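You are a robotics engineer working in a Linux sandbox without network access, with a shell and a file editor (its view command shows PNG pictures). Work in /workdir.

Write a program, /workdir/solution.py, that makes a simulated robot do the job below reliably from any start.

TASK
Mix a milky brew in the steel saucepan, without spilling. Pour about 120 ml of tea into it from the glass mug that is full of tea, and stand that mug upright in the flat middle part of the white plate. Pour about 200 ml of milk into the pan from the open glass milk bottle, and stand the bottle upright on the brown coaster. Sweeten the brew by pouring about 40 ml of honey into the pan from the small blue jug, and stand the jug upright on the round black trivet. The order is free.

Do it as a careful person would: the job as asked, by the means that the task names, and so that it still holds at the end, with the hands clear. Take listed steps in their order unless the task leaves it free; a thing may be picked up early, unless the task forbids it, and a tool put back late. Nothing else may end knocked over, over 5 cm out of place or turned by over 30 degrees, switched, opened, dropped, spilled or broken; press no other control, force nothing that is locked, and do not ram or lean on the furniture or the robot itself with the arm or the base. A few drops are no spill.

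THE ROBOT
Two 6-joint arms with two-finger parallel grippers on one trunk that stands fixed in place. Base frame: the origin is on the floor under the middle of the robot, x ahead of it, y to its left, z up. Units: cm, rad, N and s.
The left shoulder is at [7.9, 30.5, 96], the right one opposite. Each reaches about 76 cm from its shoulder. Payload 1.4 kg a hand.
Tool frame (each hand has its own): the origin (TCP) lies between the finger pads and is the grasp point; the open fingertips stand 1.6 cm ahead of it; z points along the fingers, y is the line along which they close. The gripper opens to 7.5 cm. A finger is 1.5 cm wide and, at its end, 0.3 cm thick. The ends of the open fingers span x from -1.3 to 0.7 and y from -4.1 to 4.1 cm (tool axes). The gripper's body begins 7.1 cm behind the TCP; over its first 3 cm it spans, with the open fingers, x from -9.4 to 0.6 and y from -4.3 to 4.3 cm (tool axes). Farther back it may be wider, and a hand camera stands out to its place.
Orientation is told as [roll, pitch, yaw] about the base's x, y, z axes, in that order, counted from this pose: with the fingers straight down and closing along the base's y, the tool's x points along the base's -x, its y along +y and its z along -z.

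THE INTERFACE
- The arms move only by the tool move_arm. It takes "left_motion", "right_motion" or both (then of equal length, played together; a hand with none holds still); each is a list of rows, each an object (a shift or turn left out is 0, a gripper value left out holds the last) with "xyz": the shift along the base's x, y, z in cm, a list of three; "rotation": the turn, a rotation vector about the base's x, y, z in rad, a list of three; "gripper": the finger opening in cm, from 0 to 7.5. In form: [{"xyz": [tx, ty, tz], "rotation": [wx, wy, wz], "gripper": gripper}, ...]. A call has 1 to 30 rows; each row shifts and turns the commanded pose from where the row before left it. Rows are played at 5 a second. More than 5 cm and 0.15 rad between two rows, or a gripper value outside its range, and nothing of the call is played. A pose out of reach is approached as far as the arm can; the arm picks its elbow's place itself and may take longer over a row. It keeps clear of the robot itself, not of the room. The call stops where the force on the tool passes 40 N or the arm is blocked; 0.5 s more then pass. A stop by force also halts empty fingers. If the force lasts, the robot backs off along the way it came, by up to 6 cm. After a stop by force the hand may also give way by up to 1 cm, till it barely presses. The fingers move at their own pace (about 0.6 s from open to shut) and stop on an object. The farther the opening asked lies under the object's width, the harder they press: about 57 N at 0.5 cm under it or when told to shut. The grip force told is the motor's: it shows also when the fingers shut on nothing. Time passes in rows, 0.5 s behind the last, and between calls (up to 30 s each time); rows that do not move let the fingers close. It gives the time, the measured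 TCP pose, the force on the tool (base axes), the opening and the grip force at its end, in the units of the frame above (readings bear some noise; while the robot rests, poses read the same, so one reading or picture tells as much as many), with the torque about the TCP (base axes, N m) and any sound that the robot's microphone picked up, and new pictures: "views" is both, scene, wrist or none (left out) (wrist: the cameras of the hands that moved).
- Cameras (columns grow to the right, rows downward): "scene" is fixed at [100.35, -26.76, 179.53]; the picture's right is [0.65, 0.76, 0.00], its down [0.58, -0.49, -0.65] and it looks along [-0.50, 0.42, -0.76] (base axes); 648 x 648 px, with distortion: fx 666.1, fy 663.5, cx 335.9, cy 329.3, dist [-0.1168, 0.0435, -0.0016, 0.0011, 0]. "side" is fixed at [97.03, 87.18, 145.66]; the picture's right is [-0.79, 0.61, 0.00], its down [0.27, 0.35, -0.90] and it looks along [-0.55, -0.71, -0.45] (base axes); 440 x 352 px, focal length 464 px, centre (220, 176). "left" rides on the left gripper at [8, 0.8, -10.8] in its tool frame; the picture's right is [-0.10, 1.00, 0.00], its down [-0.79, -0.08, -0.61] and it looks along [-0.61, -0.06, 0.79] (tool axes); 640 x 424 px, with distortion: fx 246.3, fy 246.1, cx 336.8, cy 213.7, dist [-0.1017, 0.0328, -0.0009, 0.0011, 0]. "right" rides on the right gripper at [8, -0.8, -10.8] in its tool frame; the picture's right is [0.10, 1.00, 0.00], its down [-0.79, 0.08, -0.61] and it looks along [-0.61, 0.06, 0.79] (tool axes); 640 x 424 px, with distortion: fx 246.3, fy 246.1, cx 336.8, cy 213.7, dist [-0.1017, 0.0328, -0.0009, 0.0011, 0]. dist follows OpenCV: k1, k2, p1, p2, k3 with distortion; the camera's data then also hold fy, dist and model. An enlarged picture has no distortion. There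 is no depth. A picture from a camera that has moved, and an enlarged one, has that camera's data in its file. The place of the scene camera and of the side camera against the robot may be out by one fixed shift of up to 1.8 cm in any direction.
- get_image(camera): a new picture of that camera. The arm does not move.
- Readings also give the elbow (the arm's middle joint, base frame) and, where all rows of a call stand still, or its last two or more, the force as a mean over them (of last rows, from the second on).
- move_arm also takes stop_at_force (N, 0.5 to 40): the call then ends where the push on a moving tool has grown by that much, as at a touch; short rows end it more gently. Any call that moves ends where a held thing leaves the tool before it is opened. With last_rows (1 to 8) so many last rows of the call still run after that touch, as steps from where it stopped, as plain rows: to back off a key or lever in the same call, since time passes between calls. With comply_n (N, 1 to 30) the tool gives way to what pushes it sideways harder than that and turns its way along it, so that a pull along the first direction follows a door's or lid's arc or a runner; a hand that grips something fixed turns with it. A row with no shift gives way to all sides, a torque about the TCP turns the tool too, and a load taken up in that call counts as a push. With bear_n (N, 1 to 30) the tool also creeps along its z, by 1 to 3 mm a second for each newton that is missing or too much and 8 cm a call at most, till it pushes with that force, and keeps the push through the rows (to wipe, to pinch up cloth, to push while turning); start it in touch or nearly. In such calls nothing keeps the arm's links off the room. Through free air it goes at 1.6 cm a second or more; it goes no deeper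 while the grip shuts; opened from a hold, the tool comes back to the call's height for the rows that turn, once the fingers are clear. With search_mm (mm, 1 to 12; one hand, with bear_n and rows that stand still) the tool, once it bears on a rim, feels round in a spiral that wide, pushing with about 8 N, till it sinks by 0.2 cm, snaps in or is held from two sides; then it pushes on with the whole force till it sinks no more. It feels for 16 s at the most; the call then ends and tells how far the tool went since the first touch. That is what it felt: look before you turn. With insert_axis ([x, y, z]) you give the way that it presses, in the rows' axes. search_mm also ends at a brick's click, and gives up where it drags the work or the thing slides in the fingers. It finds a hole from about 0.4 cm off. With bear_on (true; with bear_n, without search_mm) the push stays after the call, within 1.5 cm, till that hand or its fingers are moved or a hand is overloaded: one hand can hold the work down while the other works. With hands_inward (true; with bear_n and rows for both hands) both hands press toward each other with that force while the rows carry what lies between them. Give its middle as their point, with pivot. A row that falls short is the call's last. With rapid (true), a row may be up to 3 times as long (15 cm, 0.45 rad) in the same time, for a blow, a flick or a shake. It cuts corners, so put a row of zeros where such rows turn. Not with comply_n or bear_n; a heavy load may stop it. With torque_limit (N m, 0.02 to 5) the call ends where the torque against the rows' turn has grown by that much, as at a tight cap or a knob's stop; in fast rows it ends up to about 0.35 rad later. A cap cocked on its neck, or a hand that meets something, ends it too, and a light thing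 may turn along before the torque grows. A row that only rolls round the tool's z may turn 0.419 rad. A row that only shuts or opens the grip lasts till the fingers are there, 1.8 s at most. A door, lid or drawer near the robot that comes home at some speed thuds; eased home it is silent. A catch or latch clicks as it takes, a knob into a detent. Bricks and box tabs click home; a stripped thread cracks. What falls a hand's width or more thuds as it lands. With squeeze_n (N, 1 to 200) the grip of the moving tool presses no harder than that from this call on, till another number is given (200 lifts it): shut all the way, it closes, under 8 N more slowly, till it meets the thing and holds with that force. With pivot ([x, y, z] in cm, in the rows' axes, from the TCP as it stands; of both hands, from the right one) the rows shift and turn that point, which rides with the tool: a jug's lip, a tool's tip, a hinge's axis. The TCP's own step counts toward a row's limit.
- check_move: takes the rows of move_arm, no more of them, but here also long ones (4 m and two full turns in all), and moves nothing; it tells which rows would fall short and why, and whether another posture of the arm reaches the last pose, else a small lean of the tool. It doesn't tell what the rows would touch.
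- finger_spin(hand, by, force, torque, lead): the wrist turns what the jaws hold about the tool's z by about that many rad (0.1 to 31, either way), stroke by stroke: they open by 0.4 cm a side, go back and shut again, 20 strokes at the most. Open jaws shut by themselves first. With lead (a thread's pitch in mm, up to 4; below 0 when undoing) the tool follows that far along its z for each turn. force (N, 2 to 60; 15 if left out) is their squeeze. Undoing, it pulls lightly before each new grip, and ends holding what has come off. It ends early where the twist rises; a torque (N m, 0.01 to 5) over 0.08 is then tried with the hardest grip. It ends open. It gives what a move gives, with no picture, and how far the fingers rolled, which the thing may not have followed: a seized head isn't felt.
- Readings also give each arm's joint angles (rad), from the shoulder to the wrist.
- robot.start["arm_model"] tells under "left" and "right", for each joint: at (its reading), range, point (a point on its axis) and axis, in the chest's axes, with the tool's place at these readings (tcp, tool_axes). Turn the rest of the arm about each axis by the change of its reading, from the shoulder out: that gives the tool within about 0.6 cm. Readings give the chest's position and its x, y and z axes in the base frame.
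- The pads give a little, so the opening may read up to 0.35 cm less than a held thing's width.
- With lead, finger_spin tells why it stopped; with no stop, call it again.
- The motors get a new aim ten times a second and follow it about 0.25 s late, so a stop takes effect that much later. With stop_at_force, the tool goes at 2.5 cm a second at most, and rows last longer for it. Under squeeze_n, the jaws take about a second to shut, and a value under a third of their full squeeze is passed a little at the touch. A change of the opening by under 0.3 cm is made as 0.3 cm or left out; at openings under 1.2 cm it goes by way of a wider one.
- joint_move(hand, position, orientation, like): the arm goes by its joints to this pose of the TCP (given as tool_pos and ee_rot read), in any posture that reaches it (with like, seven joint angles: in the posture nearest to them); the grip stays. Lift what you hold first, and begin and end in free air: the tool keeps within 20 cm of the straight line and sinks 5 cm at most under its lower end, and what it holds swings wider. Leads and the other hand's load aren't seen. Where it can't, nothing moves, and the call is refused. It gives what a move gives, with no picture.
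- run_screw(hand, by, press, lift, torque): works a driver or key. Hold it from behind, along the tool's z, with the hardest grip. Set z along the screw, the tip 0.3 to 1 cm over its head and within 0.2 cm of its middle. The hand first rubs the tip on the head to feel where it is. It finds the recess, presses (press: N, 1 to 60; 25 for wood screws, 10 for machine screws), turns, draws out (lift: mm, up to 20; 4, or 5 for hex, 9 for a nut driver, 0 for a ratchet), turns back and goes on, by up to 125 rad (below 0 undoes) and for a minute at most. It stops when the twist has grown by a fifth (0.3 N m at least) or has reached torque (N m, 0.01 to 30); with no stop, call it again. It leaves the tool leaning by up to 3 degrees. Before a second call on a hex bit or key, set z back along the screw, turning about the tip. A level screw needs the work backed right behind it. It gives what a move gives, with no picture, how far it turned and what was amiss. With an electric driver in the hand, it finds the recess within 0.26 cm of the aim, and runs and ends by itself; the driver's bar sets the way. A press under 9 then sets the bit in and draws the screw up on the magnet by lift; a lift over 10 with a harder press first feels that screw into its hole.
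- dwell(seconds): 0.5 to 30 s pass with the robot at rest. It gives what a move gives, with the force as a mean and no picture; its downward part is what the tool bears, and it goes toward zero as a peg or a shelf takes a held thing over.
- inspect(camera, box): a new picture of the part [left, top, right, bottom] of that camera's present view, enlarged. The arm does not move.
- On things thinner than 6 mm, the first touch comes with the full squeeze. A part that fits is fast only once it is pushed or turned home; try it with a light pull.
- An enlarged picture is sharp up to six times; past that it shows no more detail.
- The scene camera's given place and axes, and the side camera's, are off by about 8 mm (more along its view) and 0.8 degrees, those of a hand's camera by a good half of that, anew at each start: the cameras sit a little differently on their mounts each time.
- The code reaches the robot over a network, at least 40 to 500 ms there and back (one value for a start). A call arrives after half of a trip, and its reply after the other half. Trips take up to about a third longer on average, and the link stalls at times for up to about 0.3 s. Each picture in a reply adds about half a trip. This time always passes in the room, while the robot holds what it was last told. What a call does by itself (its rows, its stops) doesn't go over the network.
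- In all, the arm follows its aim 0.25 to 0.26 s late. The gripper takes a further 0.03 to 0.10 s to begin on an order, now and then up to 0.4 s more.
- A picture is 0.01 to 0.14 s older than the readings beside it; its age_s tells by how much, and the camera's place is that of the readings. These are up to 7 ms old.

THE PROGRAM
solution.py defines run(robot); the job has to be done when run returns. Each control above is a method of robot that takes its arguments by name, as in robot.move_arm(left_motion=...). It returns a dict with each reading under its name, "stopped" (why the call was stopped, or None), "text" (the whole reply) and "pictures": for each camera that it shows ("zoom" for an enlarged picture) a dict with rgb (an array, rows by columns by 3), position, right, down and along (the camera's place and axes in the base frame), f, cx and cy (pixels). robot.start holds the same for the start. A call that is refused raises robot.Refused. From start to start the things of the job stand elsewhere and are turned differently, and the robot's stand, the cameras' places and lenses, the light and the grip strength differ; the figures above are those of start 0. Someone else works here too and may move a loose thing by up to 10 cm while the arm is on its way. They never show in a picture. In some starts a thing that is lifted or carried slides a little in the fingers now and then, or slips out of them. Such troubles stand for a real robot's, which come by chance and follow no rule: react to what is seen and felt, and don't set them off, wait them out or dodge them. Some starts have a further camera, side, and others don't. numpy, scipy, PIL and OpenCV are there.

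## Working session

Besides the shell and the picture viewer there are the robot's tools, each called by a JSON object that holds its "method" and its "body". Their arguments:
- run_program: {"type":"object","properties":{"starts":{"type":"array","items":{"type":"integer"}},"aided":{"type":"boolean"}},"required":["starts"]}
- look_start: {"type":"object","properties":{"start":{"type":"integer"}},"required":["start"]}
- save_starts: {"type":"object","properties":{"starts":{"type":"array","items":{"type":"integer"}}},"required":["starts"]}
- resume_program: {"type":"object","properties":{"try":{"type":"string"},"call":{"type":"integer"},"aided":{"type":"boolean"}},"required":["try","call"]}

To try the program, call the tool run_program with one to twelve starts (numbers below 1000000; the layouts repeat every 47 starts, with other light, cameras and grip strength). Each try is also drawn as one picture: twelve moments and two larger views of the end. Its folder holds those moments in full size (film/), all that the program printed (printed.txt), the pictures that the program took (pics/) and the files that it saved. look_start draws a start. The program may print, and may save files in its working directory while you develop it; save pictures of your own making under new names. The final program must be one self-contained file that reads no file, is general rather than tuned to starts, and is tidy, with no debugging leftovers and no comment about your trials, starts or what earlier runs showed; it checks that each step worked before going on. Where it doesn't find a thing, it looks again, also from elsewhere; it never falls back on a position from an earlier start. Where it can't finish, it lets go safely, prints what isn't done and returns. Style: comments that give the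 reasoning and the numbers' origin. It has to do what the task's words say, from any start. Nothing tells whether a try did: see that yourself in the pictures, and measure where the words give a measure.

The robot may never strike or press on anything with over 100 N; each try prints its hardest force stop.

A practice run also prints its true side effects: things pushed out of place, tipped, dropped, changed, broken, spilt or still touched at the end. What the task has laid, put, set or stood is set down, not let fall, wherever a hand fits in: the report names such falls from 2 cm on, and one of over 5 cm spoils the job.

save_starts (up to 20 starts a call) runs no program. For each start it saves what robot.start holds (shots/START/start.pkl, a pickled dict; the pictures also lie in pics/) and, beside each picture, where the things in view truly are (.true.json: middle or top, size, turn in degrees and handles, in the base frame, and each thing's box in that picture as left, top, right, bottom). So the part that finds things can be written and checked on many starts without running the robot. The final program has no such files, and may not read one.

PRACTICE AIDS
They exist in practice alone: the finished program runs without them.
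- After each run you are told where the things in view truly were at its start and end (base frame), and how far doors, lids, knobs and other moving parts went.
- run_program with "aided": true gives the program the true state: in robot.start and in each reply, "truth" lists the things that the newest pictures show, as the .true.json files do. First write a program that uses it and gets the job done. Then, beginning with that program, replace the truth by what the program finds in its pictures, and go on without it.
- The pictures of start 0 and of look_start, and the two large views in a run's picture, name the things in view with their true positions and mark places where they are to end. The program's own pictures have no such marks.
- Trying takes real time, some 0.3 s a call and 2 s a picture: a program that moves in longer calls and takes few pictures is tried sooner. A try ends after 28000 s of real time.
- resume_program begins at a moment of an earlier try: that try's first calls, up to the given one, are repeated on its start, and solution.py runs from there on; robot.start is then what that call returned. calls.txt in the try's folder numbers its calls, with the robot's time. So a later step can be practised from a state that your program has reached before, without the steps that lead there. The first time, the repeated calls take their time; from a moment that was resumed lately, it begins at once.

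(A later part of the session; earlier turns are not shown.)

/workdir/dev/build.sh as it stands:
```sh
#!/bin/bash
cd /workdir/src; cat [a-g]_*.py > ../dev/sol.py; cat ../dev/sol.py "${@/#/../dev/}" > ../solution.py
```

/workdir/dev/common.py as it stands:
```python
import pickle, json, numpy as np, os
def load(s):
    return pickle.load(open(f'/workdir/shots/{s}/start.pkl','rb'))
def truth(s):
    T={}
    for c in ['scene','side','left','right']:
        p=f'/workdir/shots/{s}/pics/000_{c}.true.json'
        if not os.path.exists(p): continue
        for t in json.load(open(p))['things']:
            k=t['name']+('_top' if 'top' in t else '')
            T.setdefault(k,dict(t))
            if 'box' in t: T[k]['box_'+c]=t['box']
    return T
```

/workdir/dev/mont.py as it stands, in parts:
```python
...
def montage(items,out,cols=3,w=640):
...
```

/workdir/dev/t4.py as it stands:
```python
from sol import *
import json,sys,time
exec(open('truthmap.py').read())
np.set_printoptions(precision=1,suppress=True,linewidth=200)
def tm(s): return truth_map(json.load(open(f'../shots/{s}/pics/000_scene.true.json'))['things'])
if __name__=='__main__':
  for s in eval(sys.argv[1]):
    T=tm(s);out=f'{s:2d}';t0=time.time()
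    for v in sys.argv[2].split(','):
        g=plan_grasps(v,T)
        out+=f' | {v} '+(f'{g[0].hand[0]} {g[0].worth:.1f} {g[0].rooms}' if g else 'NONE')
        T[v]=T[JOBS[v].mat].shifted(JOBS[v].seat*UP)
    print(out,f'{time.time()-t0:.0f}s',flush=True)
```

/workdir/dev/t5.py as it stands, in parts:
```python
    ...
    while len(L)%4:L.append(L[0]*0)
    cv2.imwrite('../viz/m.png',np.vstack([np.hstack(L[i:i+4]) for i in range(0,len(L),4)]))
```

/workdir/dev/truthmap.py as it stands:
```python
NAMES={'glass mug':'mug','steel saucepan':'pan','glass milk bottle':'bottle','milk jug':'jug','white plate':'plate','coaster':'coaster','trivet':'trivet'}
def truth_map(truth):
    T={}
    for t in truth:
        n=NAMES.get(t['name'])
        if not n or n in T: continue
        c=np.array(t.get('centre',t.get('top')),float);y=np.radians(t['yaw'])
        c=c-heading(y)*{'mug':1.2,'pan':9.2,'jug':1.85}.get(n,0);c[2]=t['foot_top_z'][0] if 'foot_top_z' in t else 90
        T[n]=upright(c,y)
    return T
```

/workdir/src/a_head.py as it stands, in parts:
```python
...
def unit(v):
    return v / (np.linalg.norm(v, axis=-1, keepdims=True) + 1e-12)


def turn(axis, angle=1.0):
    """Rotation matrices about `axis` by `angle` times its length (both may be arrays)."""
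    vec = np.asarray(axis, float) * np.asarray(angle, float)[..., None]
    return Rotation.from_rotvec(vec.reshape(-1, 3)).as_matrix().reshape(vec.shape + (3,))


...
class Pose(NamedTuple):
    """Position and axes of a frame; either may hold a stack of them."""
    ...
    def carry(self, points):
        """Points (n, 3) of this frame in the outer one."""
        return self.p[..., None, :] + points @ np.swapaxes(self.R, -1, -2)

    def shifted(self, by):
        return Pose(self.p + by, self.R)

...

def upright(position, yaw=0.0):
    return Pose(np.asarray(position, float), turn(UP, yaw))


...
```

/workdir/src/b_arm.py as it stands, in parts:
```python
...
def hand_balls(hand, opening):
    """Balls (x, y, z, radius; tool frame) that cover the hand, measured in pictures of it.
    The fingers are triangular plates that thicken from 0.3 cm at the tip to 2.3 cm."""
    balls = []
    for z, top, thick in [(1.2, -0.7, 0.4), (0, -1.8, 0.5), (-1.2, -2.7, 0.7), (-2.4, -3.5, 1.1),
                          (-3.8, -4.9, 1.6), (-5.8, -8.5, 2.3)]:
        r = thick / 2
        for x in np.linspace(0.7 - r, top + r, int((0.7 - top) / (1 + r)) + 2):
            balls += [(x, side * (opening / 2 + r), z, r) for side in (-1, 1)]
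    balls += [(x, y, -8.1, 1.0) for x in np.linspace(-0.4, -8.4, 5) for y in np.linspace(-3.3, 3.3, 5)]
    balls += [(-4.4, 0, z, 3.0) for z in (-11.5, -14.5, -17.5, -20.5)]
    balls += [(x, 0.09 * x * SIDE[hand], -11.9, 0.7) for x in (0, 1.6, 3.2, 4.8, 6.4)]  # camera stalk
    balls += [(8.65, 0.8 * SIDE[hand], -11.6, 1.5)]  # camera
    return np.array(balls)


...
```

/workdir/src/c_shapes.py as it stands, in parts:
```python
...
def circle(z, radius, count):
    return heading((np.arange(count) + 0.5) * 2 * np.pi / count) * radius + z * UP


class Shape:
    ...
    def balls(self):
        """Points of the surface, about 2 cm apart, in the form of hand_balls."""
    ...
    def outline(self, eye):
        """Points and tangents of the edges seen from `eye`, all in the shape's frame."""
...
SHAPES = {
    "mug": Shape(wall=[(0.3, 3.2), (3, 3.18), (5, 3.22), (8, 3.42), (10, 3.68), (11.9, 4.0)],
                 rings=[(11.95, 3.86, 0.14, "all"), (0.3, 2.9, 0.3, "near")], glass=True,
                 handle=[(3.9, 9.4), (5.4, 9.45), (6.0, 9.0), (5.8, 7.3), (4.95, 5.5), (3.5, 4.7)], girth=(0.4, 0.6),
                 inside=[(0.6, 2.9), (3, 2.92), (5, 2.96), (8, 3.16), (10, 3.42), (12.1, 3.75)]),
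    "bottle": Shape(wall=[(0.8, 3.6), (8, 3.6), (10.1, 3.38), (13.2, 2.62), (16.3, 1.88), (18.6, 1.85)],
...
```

View /workdir/viz/m.png

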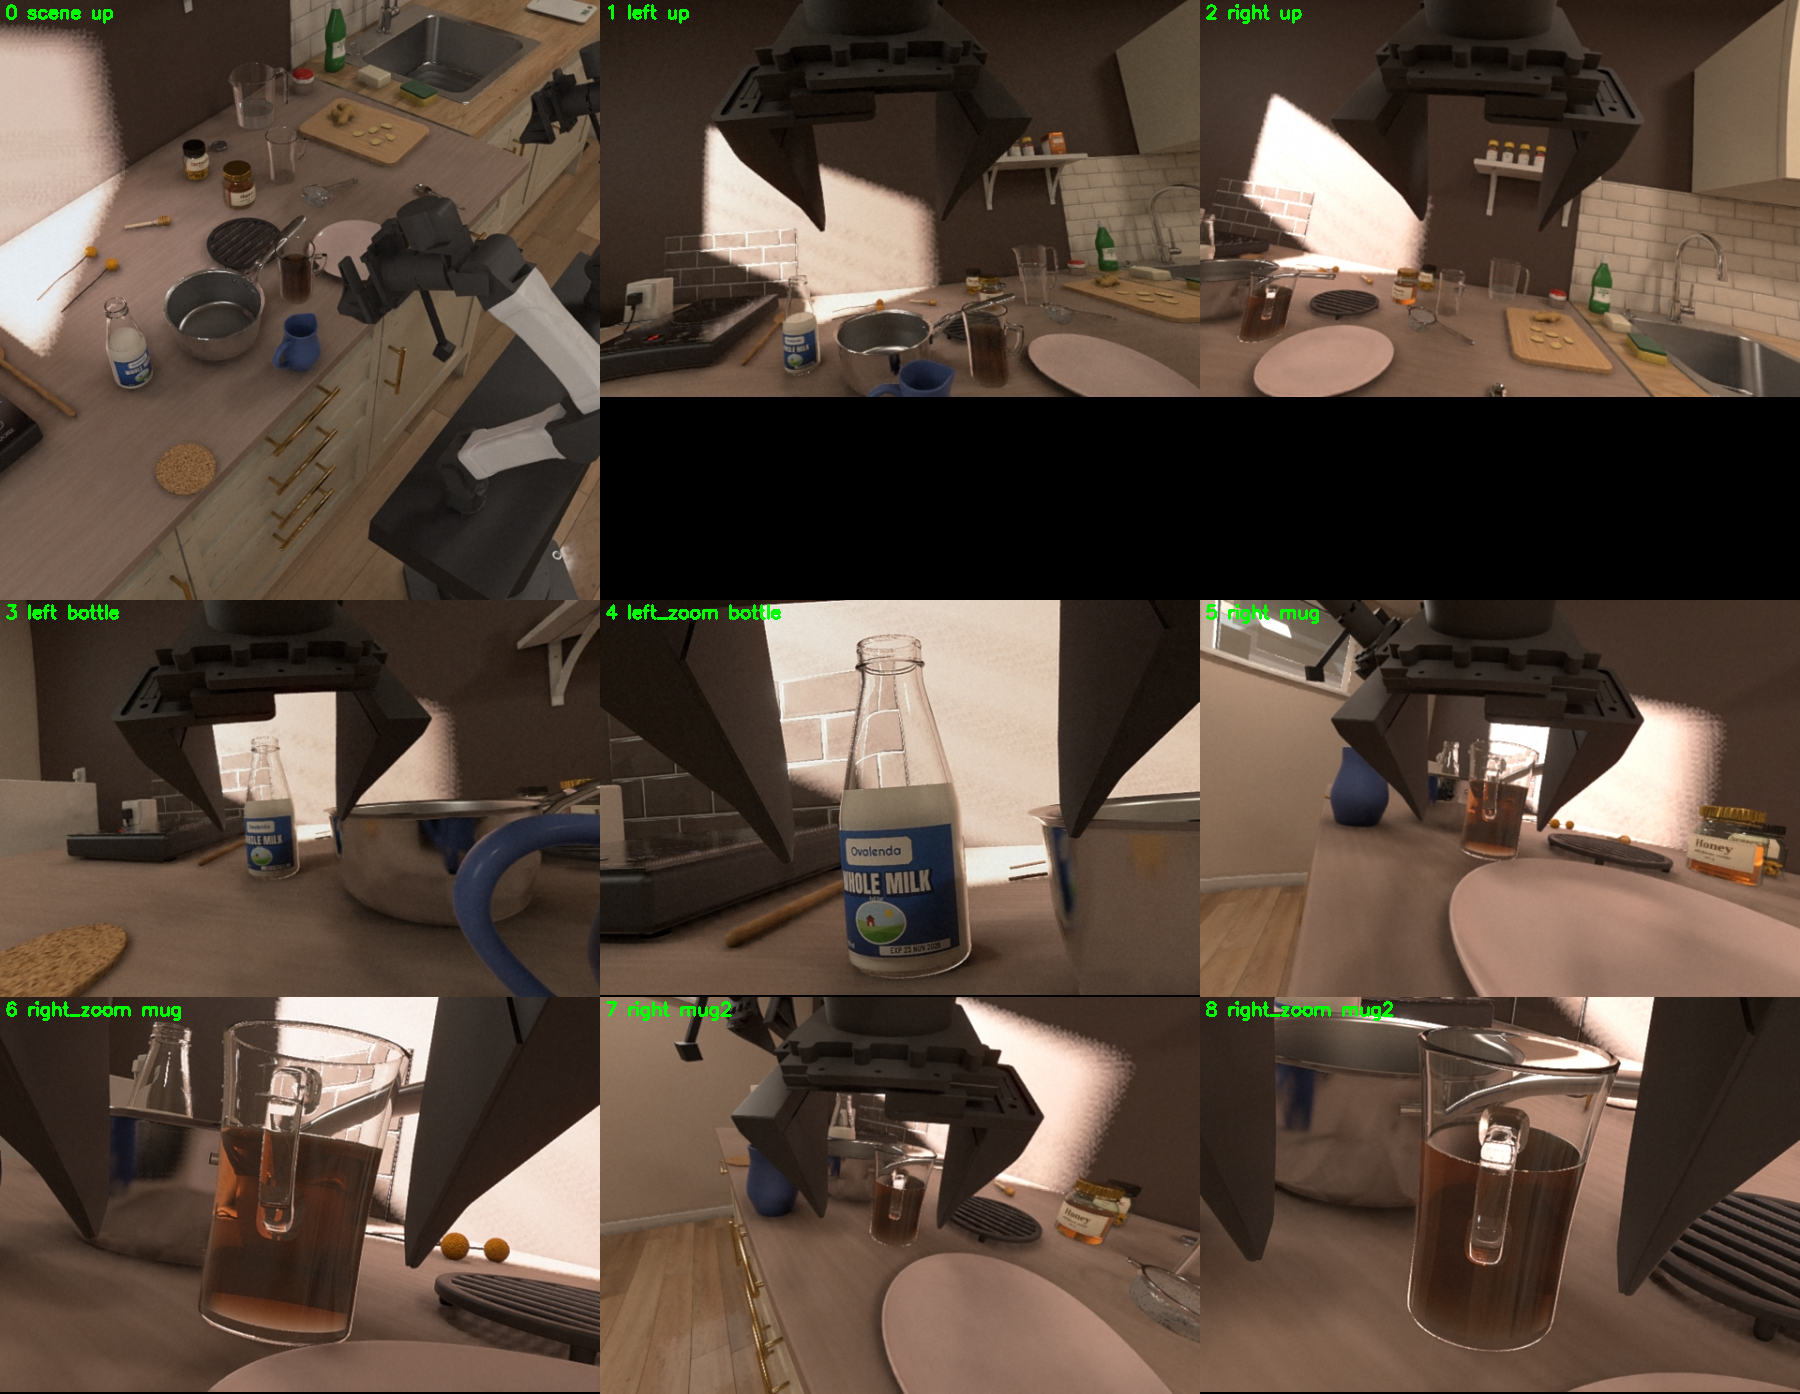

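```bash
cd /workdir; cat > src/d_vision.py <<'E'
# ---------------------------------------------------------------- pictures

class View:
    """A picture with its camera. `mend` corrects the camera's given pose."""

    def __init__(self, picture, mend=None):
        axes = np.array([picture["right"], picture["down"], picture["along"]], float).T
        self.camera = Pose(np.array(picture["position"], float), axes)
        if mend is not None:
            self.camera = mend @ self.camera
        self.eye = self.camera.p
        self.rgb = picture["rgb"]
        self.focal = np.array([picture["f"], picture.get("fy", picture["f"])])
        self.centre = np.array([picture["cx"], picture["cy"]]) - 0.5
        self.dist = picture.get("dist")
        self.size = np.array(self.rgb.shape[1::-1])
        self.screens = np.zeros((0, 4))  # balls (x, y, z, radius) that may hide things
        self.white = np.zeros(3)         # the tone that colours are counted from
        self._tones, self._edges = {}, {}

    def project(self, points):
        d = (points - self.eye) @ self.camera.R
        xy = d[..., :2] / np.maximum(d[..., 2:], 1e-3)
        if self.dist is not None:
            k1, k2, p1, p2 = self.dist[:4]
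            x, y = xy[..., 0], xy[..., 1]
            r2 = np.minimum(x * x + y * y, 4)
            gain = 1 + k1 * r2 + k2 * r2 * r2
            xy = np.stack([x * gain + 2 * p1 * x * y + p2 * (r2 + 2 * x * x),
                           y * gain + p1 * (r2 + 2 * y * y) + 2 * p2 * x * y], -1)
        return xy * self.focal + self.centre

    def scale(self, point):
        """Pixels to the cm at that point."""
        return self.focal[0] / max((point - self.eye) @ self.camera.R[:, 2], 1)

    def frames(self, pixels):
        return ((pixels > 2) & (pixels < self.size - 3)).all(-1)

    def sees(self, points):
        return self.frames(self.project(points)) & (sight_gap(self.eye, points, self.screens) > 0)

    def tone(self, blur):
        """The smoothed picture in log units, where shade and colour cast are mere offsets."""
        blur = round(blur * 4) / 4
        if blur not in self._tones:
            self._tones[blur] = cv2.GaussianBlur(np.log(self.rgb.astype(np.float32) + 15), (0, 0), blur)
        return self._tones[blur]

    def colour(self, points, blur=1.0):
        """Brightness, redness (against blue) and greenness at the points, counted from `white`."""
        tone = sample(self.tone(blur), self.project(points)) - self.white
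        return tone @ np.array([[1 / 3, 1, -0.5], [1 / 3, 0, 1], [1 / 3, -1, -0.5]])

    def edges(self, blur):
        """Per pixel (cos, sin) of twice the edge normal's angle, times the edge's distinctness.
        Summed along an outline, edges that follow it add up and clutter cancels."""
        blur = round(blur * 2) / 2
        if blur not in self._edges:
            fine = max(0.75, blur / 2)
            gy, gx = (fine * slope for slope in np.gradient(self.tone(fine), axis=(0, 1)))
            xx, yy, xy = (gx * gx).sum(-1), (gy * gy).sum(-1), (gx * gy).sum(-1)
            field = np.dstack([xx - yy, 2 * xy]) / (xx + yy + FAINT ** 2)[..., None]
            self._edges[blur] = cv2.GaussianBlur(field, (0, 0), max(0.5, 0.7 * blur))
        return self._edges[blur]

    def normals(self, points, tangents):
        """The pixels of an outline, and its normals there."""
        pixels = self.project(points)
        along = unit(self.project(points + 0.02 * tangents) - pixels)
        return pixels, along[..., ::-1] * [1, -1]

    def edge_profile(self, pixels, normals, offsets, blur):
        """How distinct (0 to 1) an edge is at each offset along each normal."""
        step = offsets[1] - offsets[0]
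        across = np.r_[offsets[0] - step, offsets, offsets[-1] + step][:, None] * normals[:, None, None]
        along = np.array([-2, 0, 2])[:, None, None] * blur * (normals[:, ::-1] * [-1, 1])[:, None, None]
        grid = pixels[:, None, None] + along + across
        tone = sample(self.tone(blur), grid).mean(1)
        slope = np.linalg.norm(tone[:, 2:] - tone[:, :-2], axis=-1) / (2 * step) * blur
        return slope ** 2 / (slope ** 2 + FAINT ** 2) * self.frames(grid[:, 1, 1:-1])


FAINT = 0.045  # slope of the tone (per blur width) that counts as half an edge; grain stays below it


def sample(image, pixels):
    flat = pixels.reshape(-1, 2).astype(np.float32)
    padded = np.resize(flat, (len(flat) // 1024 + 1, 1024, 2))
    values = cv2.remap(image, padded, None, cv2.INTER_LINEAR, borderMode=cv2.BORDER_REPLICATE)
    return values.reshape(-1, image.shape[2])[:len(flat)].reshape(pixels.shape[:-1] + image.shape[2:])


def sight_gap(eye, points, balls):
    """By how much the lines of sight to the points miss the balls (..., n, 4)."""
    rays, to_balls = points - eye, balls[..., :3] - eye
    length = np.linalg.norm(rays, axis=-1, keepdims=True)
    along = (rays / length) @ np.swapaxes(to_balls, -1, -2)
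    nearest = np.clip(along, 0, length)
    miss = np.sqrt(np.maximum((to_balls ** 2).sum(-1)[..., None, :] - 2 * along * nearest + nearest ** 2, 0))
    return (miss - balls[..., None, :, 3]).min(-1, initial=99.0)


def seen_outline(view, shape, pose):
    """The shape's outline as the view would show it, in the base frame."""
    points, tangents = shape.outline((view.eye - pose.p) @ pose.R)
    return pose.carry(points), tangents @ pose.R.T


def match(view, points, tangents, shifts, slack):
    """How well the outline follows edges at each shift, allowing it to be `slack` cm off."""
    _, normals = view.normals(points, tangents)
    double = np.c_[normals[:, 0] ** 2 - normals[:, 1] ** 2, 2 * normals[:, 0] * normals[:, 1]]
    pixels = view.project(points + shifts[:, None])
    field = sample(view.edges(np.clip(slack * view.scale(points.mean(0)), 1, 10)), pixels)
    return ((field * double).sum(-1) * view.frames(pixels)).mean(-1)


def fit(view, shape, pose, spread, reach):
    """Draws the shape's outline onto the picture's edges, from at most `reach` cm off.
    `spread` is how far the pose may be wrong (three shifts, three turns).
    Gives the pose and the share of its visible outline that lies on edges."""
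    middle = np.array([0, 0, shape.height / 2])
    stiffness, moved = 1 / (np.array(spread, float) + 1e-5) ** 2, np.zeros(6)
    scale = view.scale(pose.carry(middle)[0])
    for width in np.geomspace(reach * scale / 2, min(reach * scale / 2, max(0.05 * scale, 1.25)), 7):
        points, tangents = seen_outline(view, shape, pose)
        seen = view.sees(points)
        if seen.sum() < max(10, 0.2 * len(seen)):
            return pose, 0.0
        points, centre = points[seen], pose.carry(middle)[0]
        pixels, normals = view.normals(points, tangents[seen])
        slopes = np.stack([((view.project(points + 0.01 * e) - pixels) * normals).sum(1) / 0.01 for e in np.eye(3)], -1)
        slopes = np.hstack([slopes, np.cross(points - centre, slopes)])
        blur = float(np.clip(width / 3, 0.75, 3))
        offsets = np.arange(-3 * width, 3 * width + 1e-6, max(0.6 * blur, width / 8))
        profile, step = view.edge_profile(pixels, normals, offsets, blur), np.zeros(6)
        # Each point is drawn to the mean of the edges near it, the harder the more distinct they are.
        for narrowing in np.linspace(1, 0.58, 8):
            window = np.exp(-0.5 * ((offsets - (slopes @ step)[:, None]) / (width * narrowing)) ** 2)
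            mass = (profile * window).sum(1)
            aims = (profile * window) @ offsets / (mass + 1e-9)
            weights = mass / (mass + 0.15 * window.sum(1) + 1e-9) / (2 * width ** 2)
            step = np.linalg.solve(slopes.T @ (weights[:, None] * slopes) + np.diag(stiffness),
                                   slopes.T @ (weights * aims) - stiffness * moved)
        moved += step
        R = turn(step[3:]) @ pose.R
        pose = Pose(centre + step[:3] - R @ middle, R)
    return pose, float(np.mean([np.interp(at, offsets, row) for at, row in zip(slopes @ step, profile)]))


def grid(xs, ys, zs):
    return np.stack(np.meshgrid(xs, ys, zs, indexing="ij"), -1).reshape(-1, 3).astype(float)


def span(half, step):
    count = int(round(half / step))
    return step * np.arange(-count, count + 1)


def peaks(shifts, scores, count, apart):
    """Indices of the best scores, no two of them closer than `apart`."""
    scores, found = scores.copy(), []
    while len(found) < count and np.isfinite(scores.max()):
        found.append(scores.argmax())
        scores[np.linalg.norm(shifts - shifts[found[-1]], axis=1) < apart] = -np.inf
    return found


E
cat > dev/t6.py <<'E'
from t4 import *
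from common import load
def boxes(s,cam='scene'):
    B={}
    for t in json.load(open(f'../shots/{s}/pics/000_{cam}.true.json'))['things']:
        n=NAMES.get(t['name'])
        if n and 'box' in t and n not in B:B[n]=t['box']
    return B
def tfit(s,cam='scene'):
    "poses as seen by the camera, from truth + common shift"
    d=load(s);v=View(d['pictures'][cam]);T=tm(s)
    P=[seen_outline(v,SHAPES[n],T[n]) for n in T];sh=grid(span(3.5,.2),span(3.5,.2),[0])@v.camera.R.T
    sc=sum(match(v,*p,sh,.3) for p in P);b=sh[sc.argmax()];out={}
    for n,p in zip(T,P):
        sh2=b+grid(span(.8,.2),span(.8,.2),[0])@v.camera.R.T
        out[n]=fit(v,SHAPES[n],T[n].shifted(sh2[match(v,*p,sh2,.2).argmax()]),[.5,.5,.5,.01,.01,.03],.4)
    return v,T,out
PATCH=dict(mug=np.vstack([circle(z,1.8,6) for z in(2,4,6)]),jug=np.vstack([circle(z,2.2,6) for z in(1.5,3,5)]),bottle=np.vstack([circle(z,1.5,6) for z in(9.3,10)]),
  pan=circle(5,5,12),plate=np.vstack([circle(1,r,8) for r in(3,7.5)]),coaster=np.vstack([circle(.6,r,6) for r in(1.5,3.5)]),trivet=np.vstack([circle(1.7,r,11) for r in(3,6.5)]))
if __name__=='__main__':
  np.set_printoptions(precision=2)
  R={n:[] for n in PATCH};W=[];ims=[]
  for s in range(60):
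    v,T,F=tfit(s)
    g=grid(np.arange(42,80,2.),np.arange(-40,50,2.),[90]);g=g[v.sees(g)]
    v.white=np.median(sample(v.tone(1),v.project(g)),0);W.append(v.white)
    for n in F:
        if F[n][1]>.45: R[n].append(np.r_[np.median(v.colour(F[n][0].carry(PATCH[n])),0),F[n][1]])
    if s<24: ims.append((str(s),v.rgb))
  W=np.array(W);print('white',W.mean(0),(W@np.array([[1 / 3, 1, -0.5], [1 / 3, 0, 1], [1 / 3, -1, -0.5]])).std(0))
  for n in R:
    a=np.array(R[n]);print(n,len(a),*[np.percentile(a[:,i],[0,10,50,90,100]) for i in range(4)])
  from mont import montage;montage(ims,'../viz/m.png',6,320)
E
dev/build.sh; cd dev; time python3 t6.py
```

```text
white [5.05 4.85 4.69] [0.13 0.05 0.01]
mug 60 [-1.27 -0.73 -0.62 -0.36  0.13] [-0.15 -0.04  0.06  0.14  0.22] [-0.08 -0.04 -0.02 -0.    0.  ] [0.6  0.67 0.74 0.81 0.83]
jug 59 [-1.02 -0.85 -0.55 -0.31 -0.27] [-0.74 -0.68 -0.62 -0.46 -0.24] [-0.11 -0.09 -0.08 -0.06 -0.02] [0.49 0.74 0.82 0.86 0.9 ]
bottle 60 [0.23 0.32 0.42 0.51 0.75] [-0.38 -0.21 -0.15 -0.11 -0.09] [0.02 0.03 0.04 0.05 0.06] [0.59 0.66 0.76 0.86 0.88]
pan 60 [-0.51 -0.45 -0.32 -0.03  0.19] [-0.21 -0.19 -0.16 -0.1  -0.03] [0.01 0.01 0.02 0.03 0.05] [0.58 0.65 0.77 0.82 0.84]
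plate 60 [0.14 0.19 0.29 0.4  0.47] [-0.17 -0.13 -0.08 -0.06 -0.05] [-0.02 -0.02 -0.01  0.01  0.01] [0.65 0.79 0.91 0.97 0.98]
coaster 60 [-0.83 -0.24 -0.04  0.05  0.11] [-0.21  0.29  0.33  0.35  0.37] [0.02 0.06 0.07 0.08 0.09] [0.47 0.62 0.71 0.77 0.84]
trivet 60 [-0.62 -0.54 -0.4  -0.29 -0.19] [-0.23 -0.16 -0.12 -0.08 -0.04] [-0.02 -0.02 -0.01 -0.    0.  ] [0.83 0.88 0.94 0.96 0.97]
real	0m18.618s
user	0m18.150s
sys	0m0.745s
```

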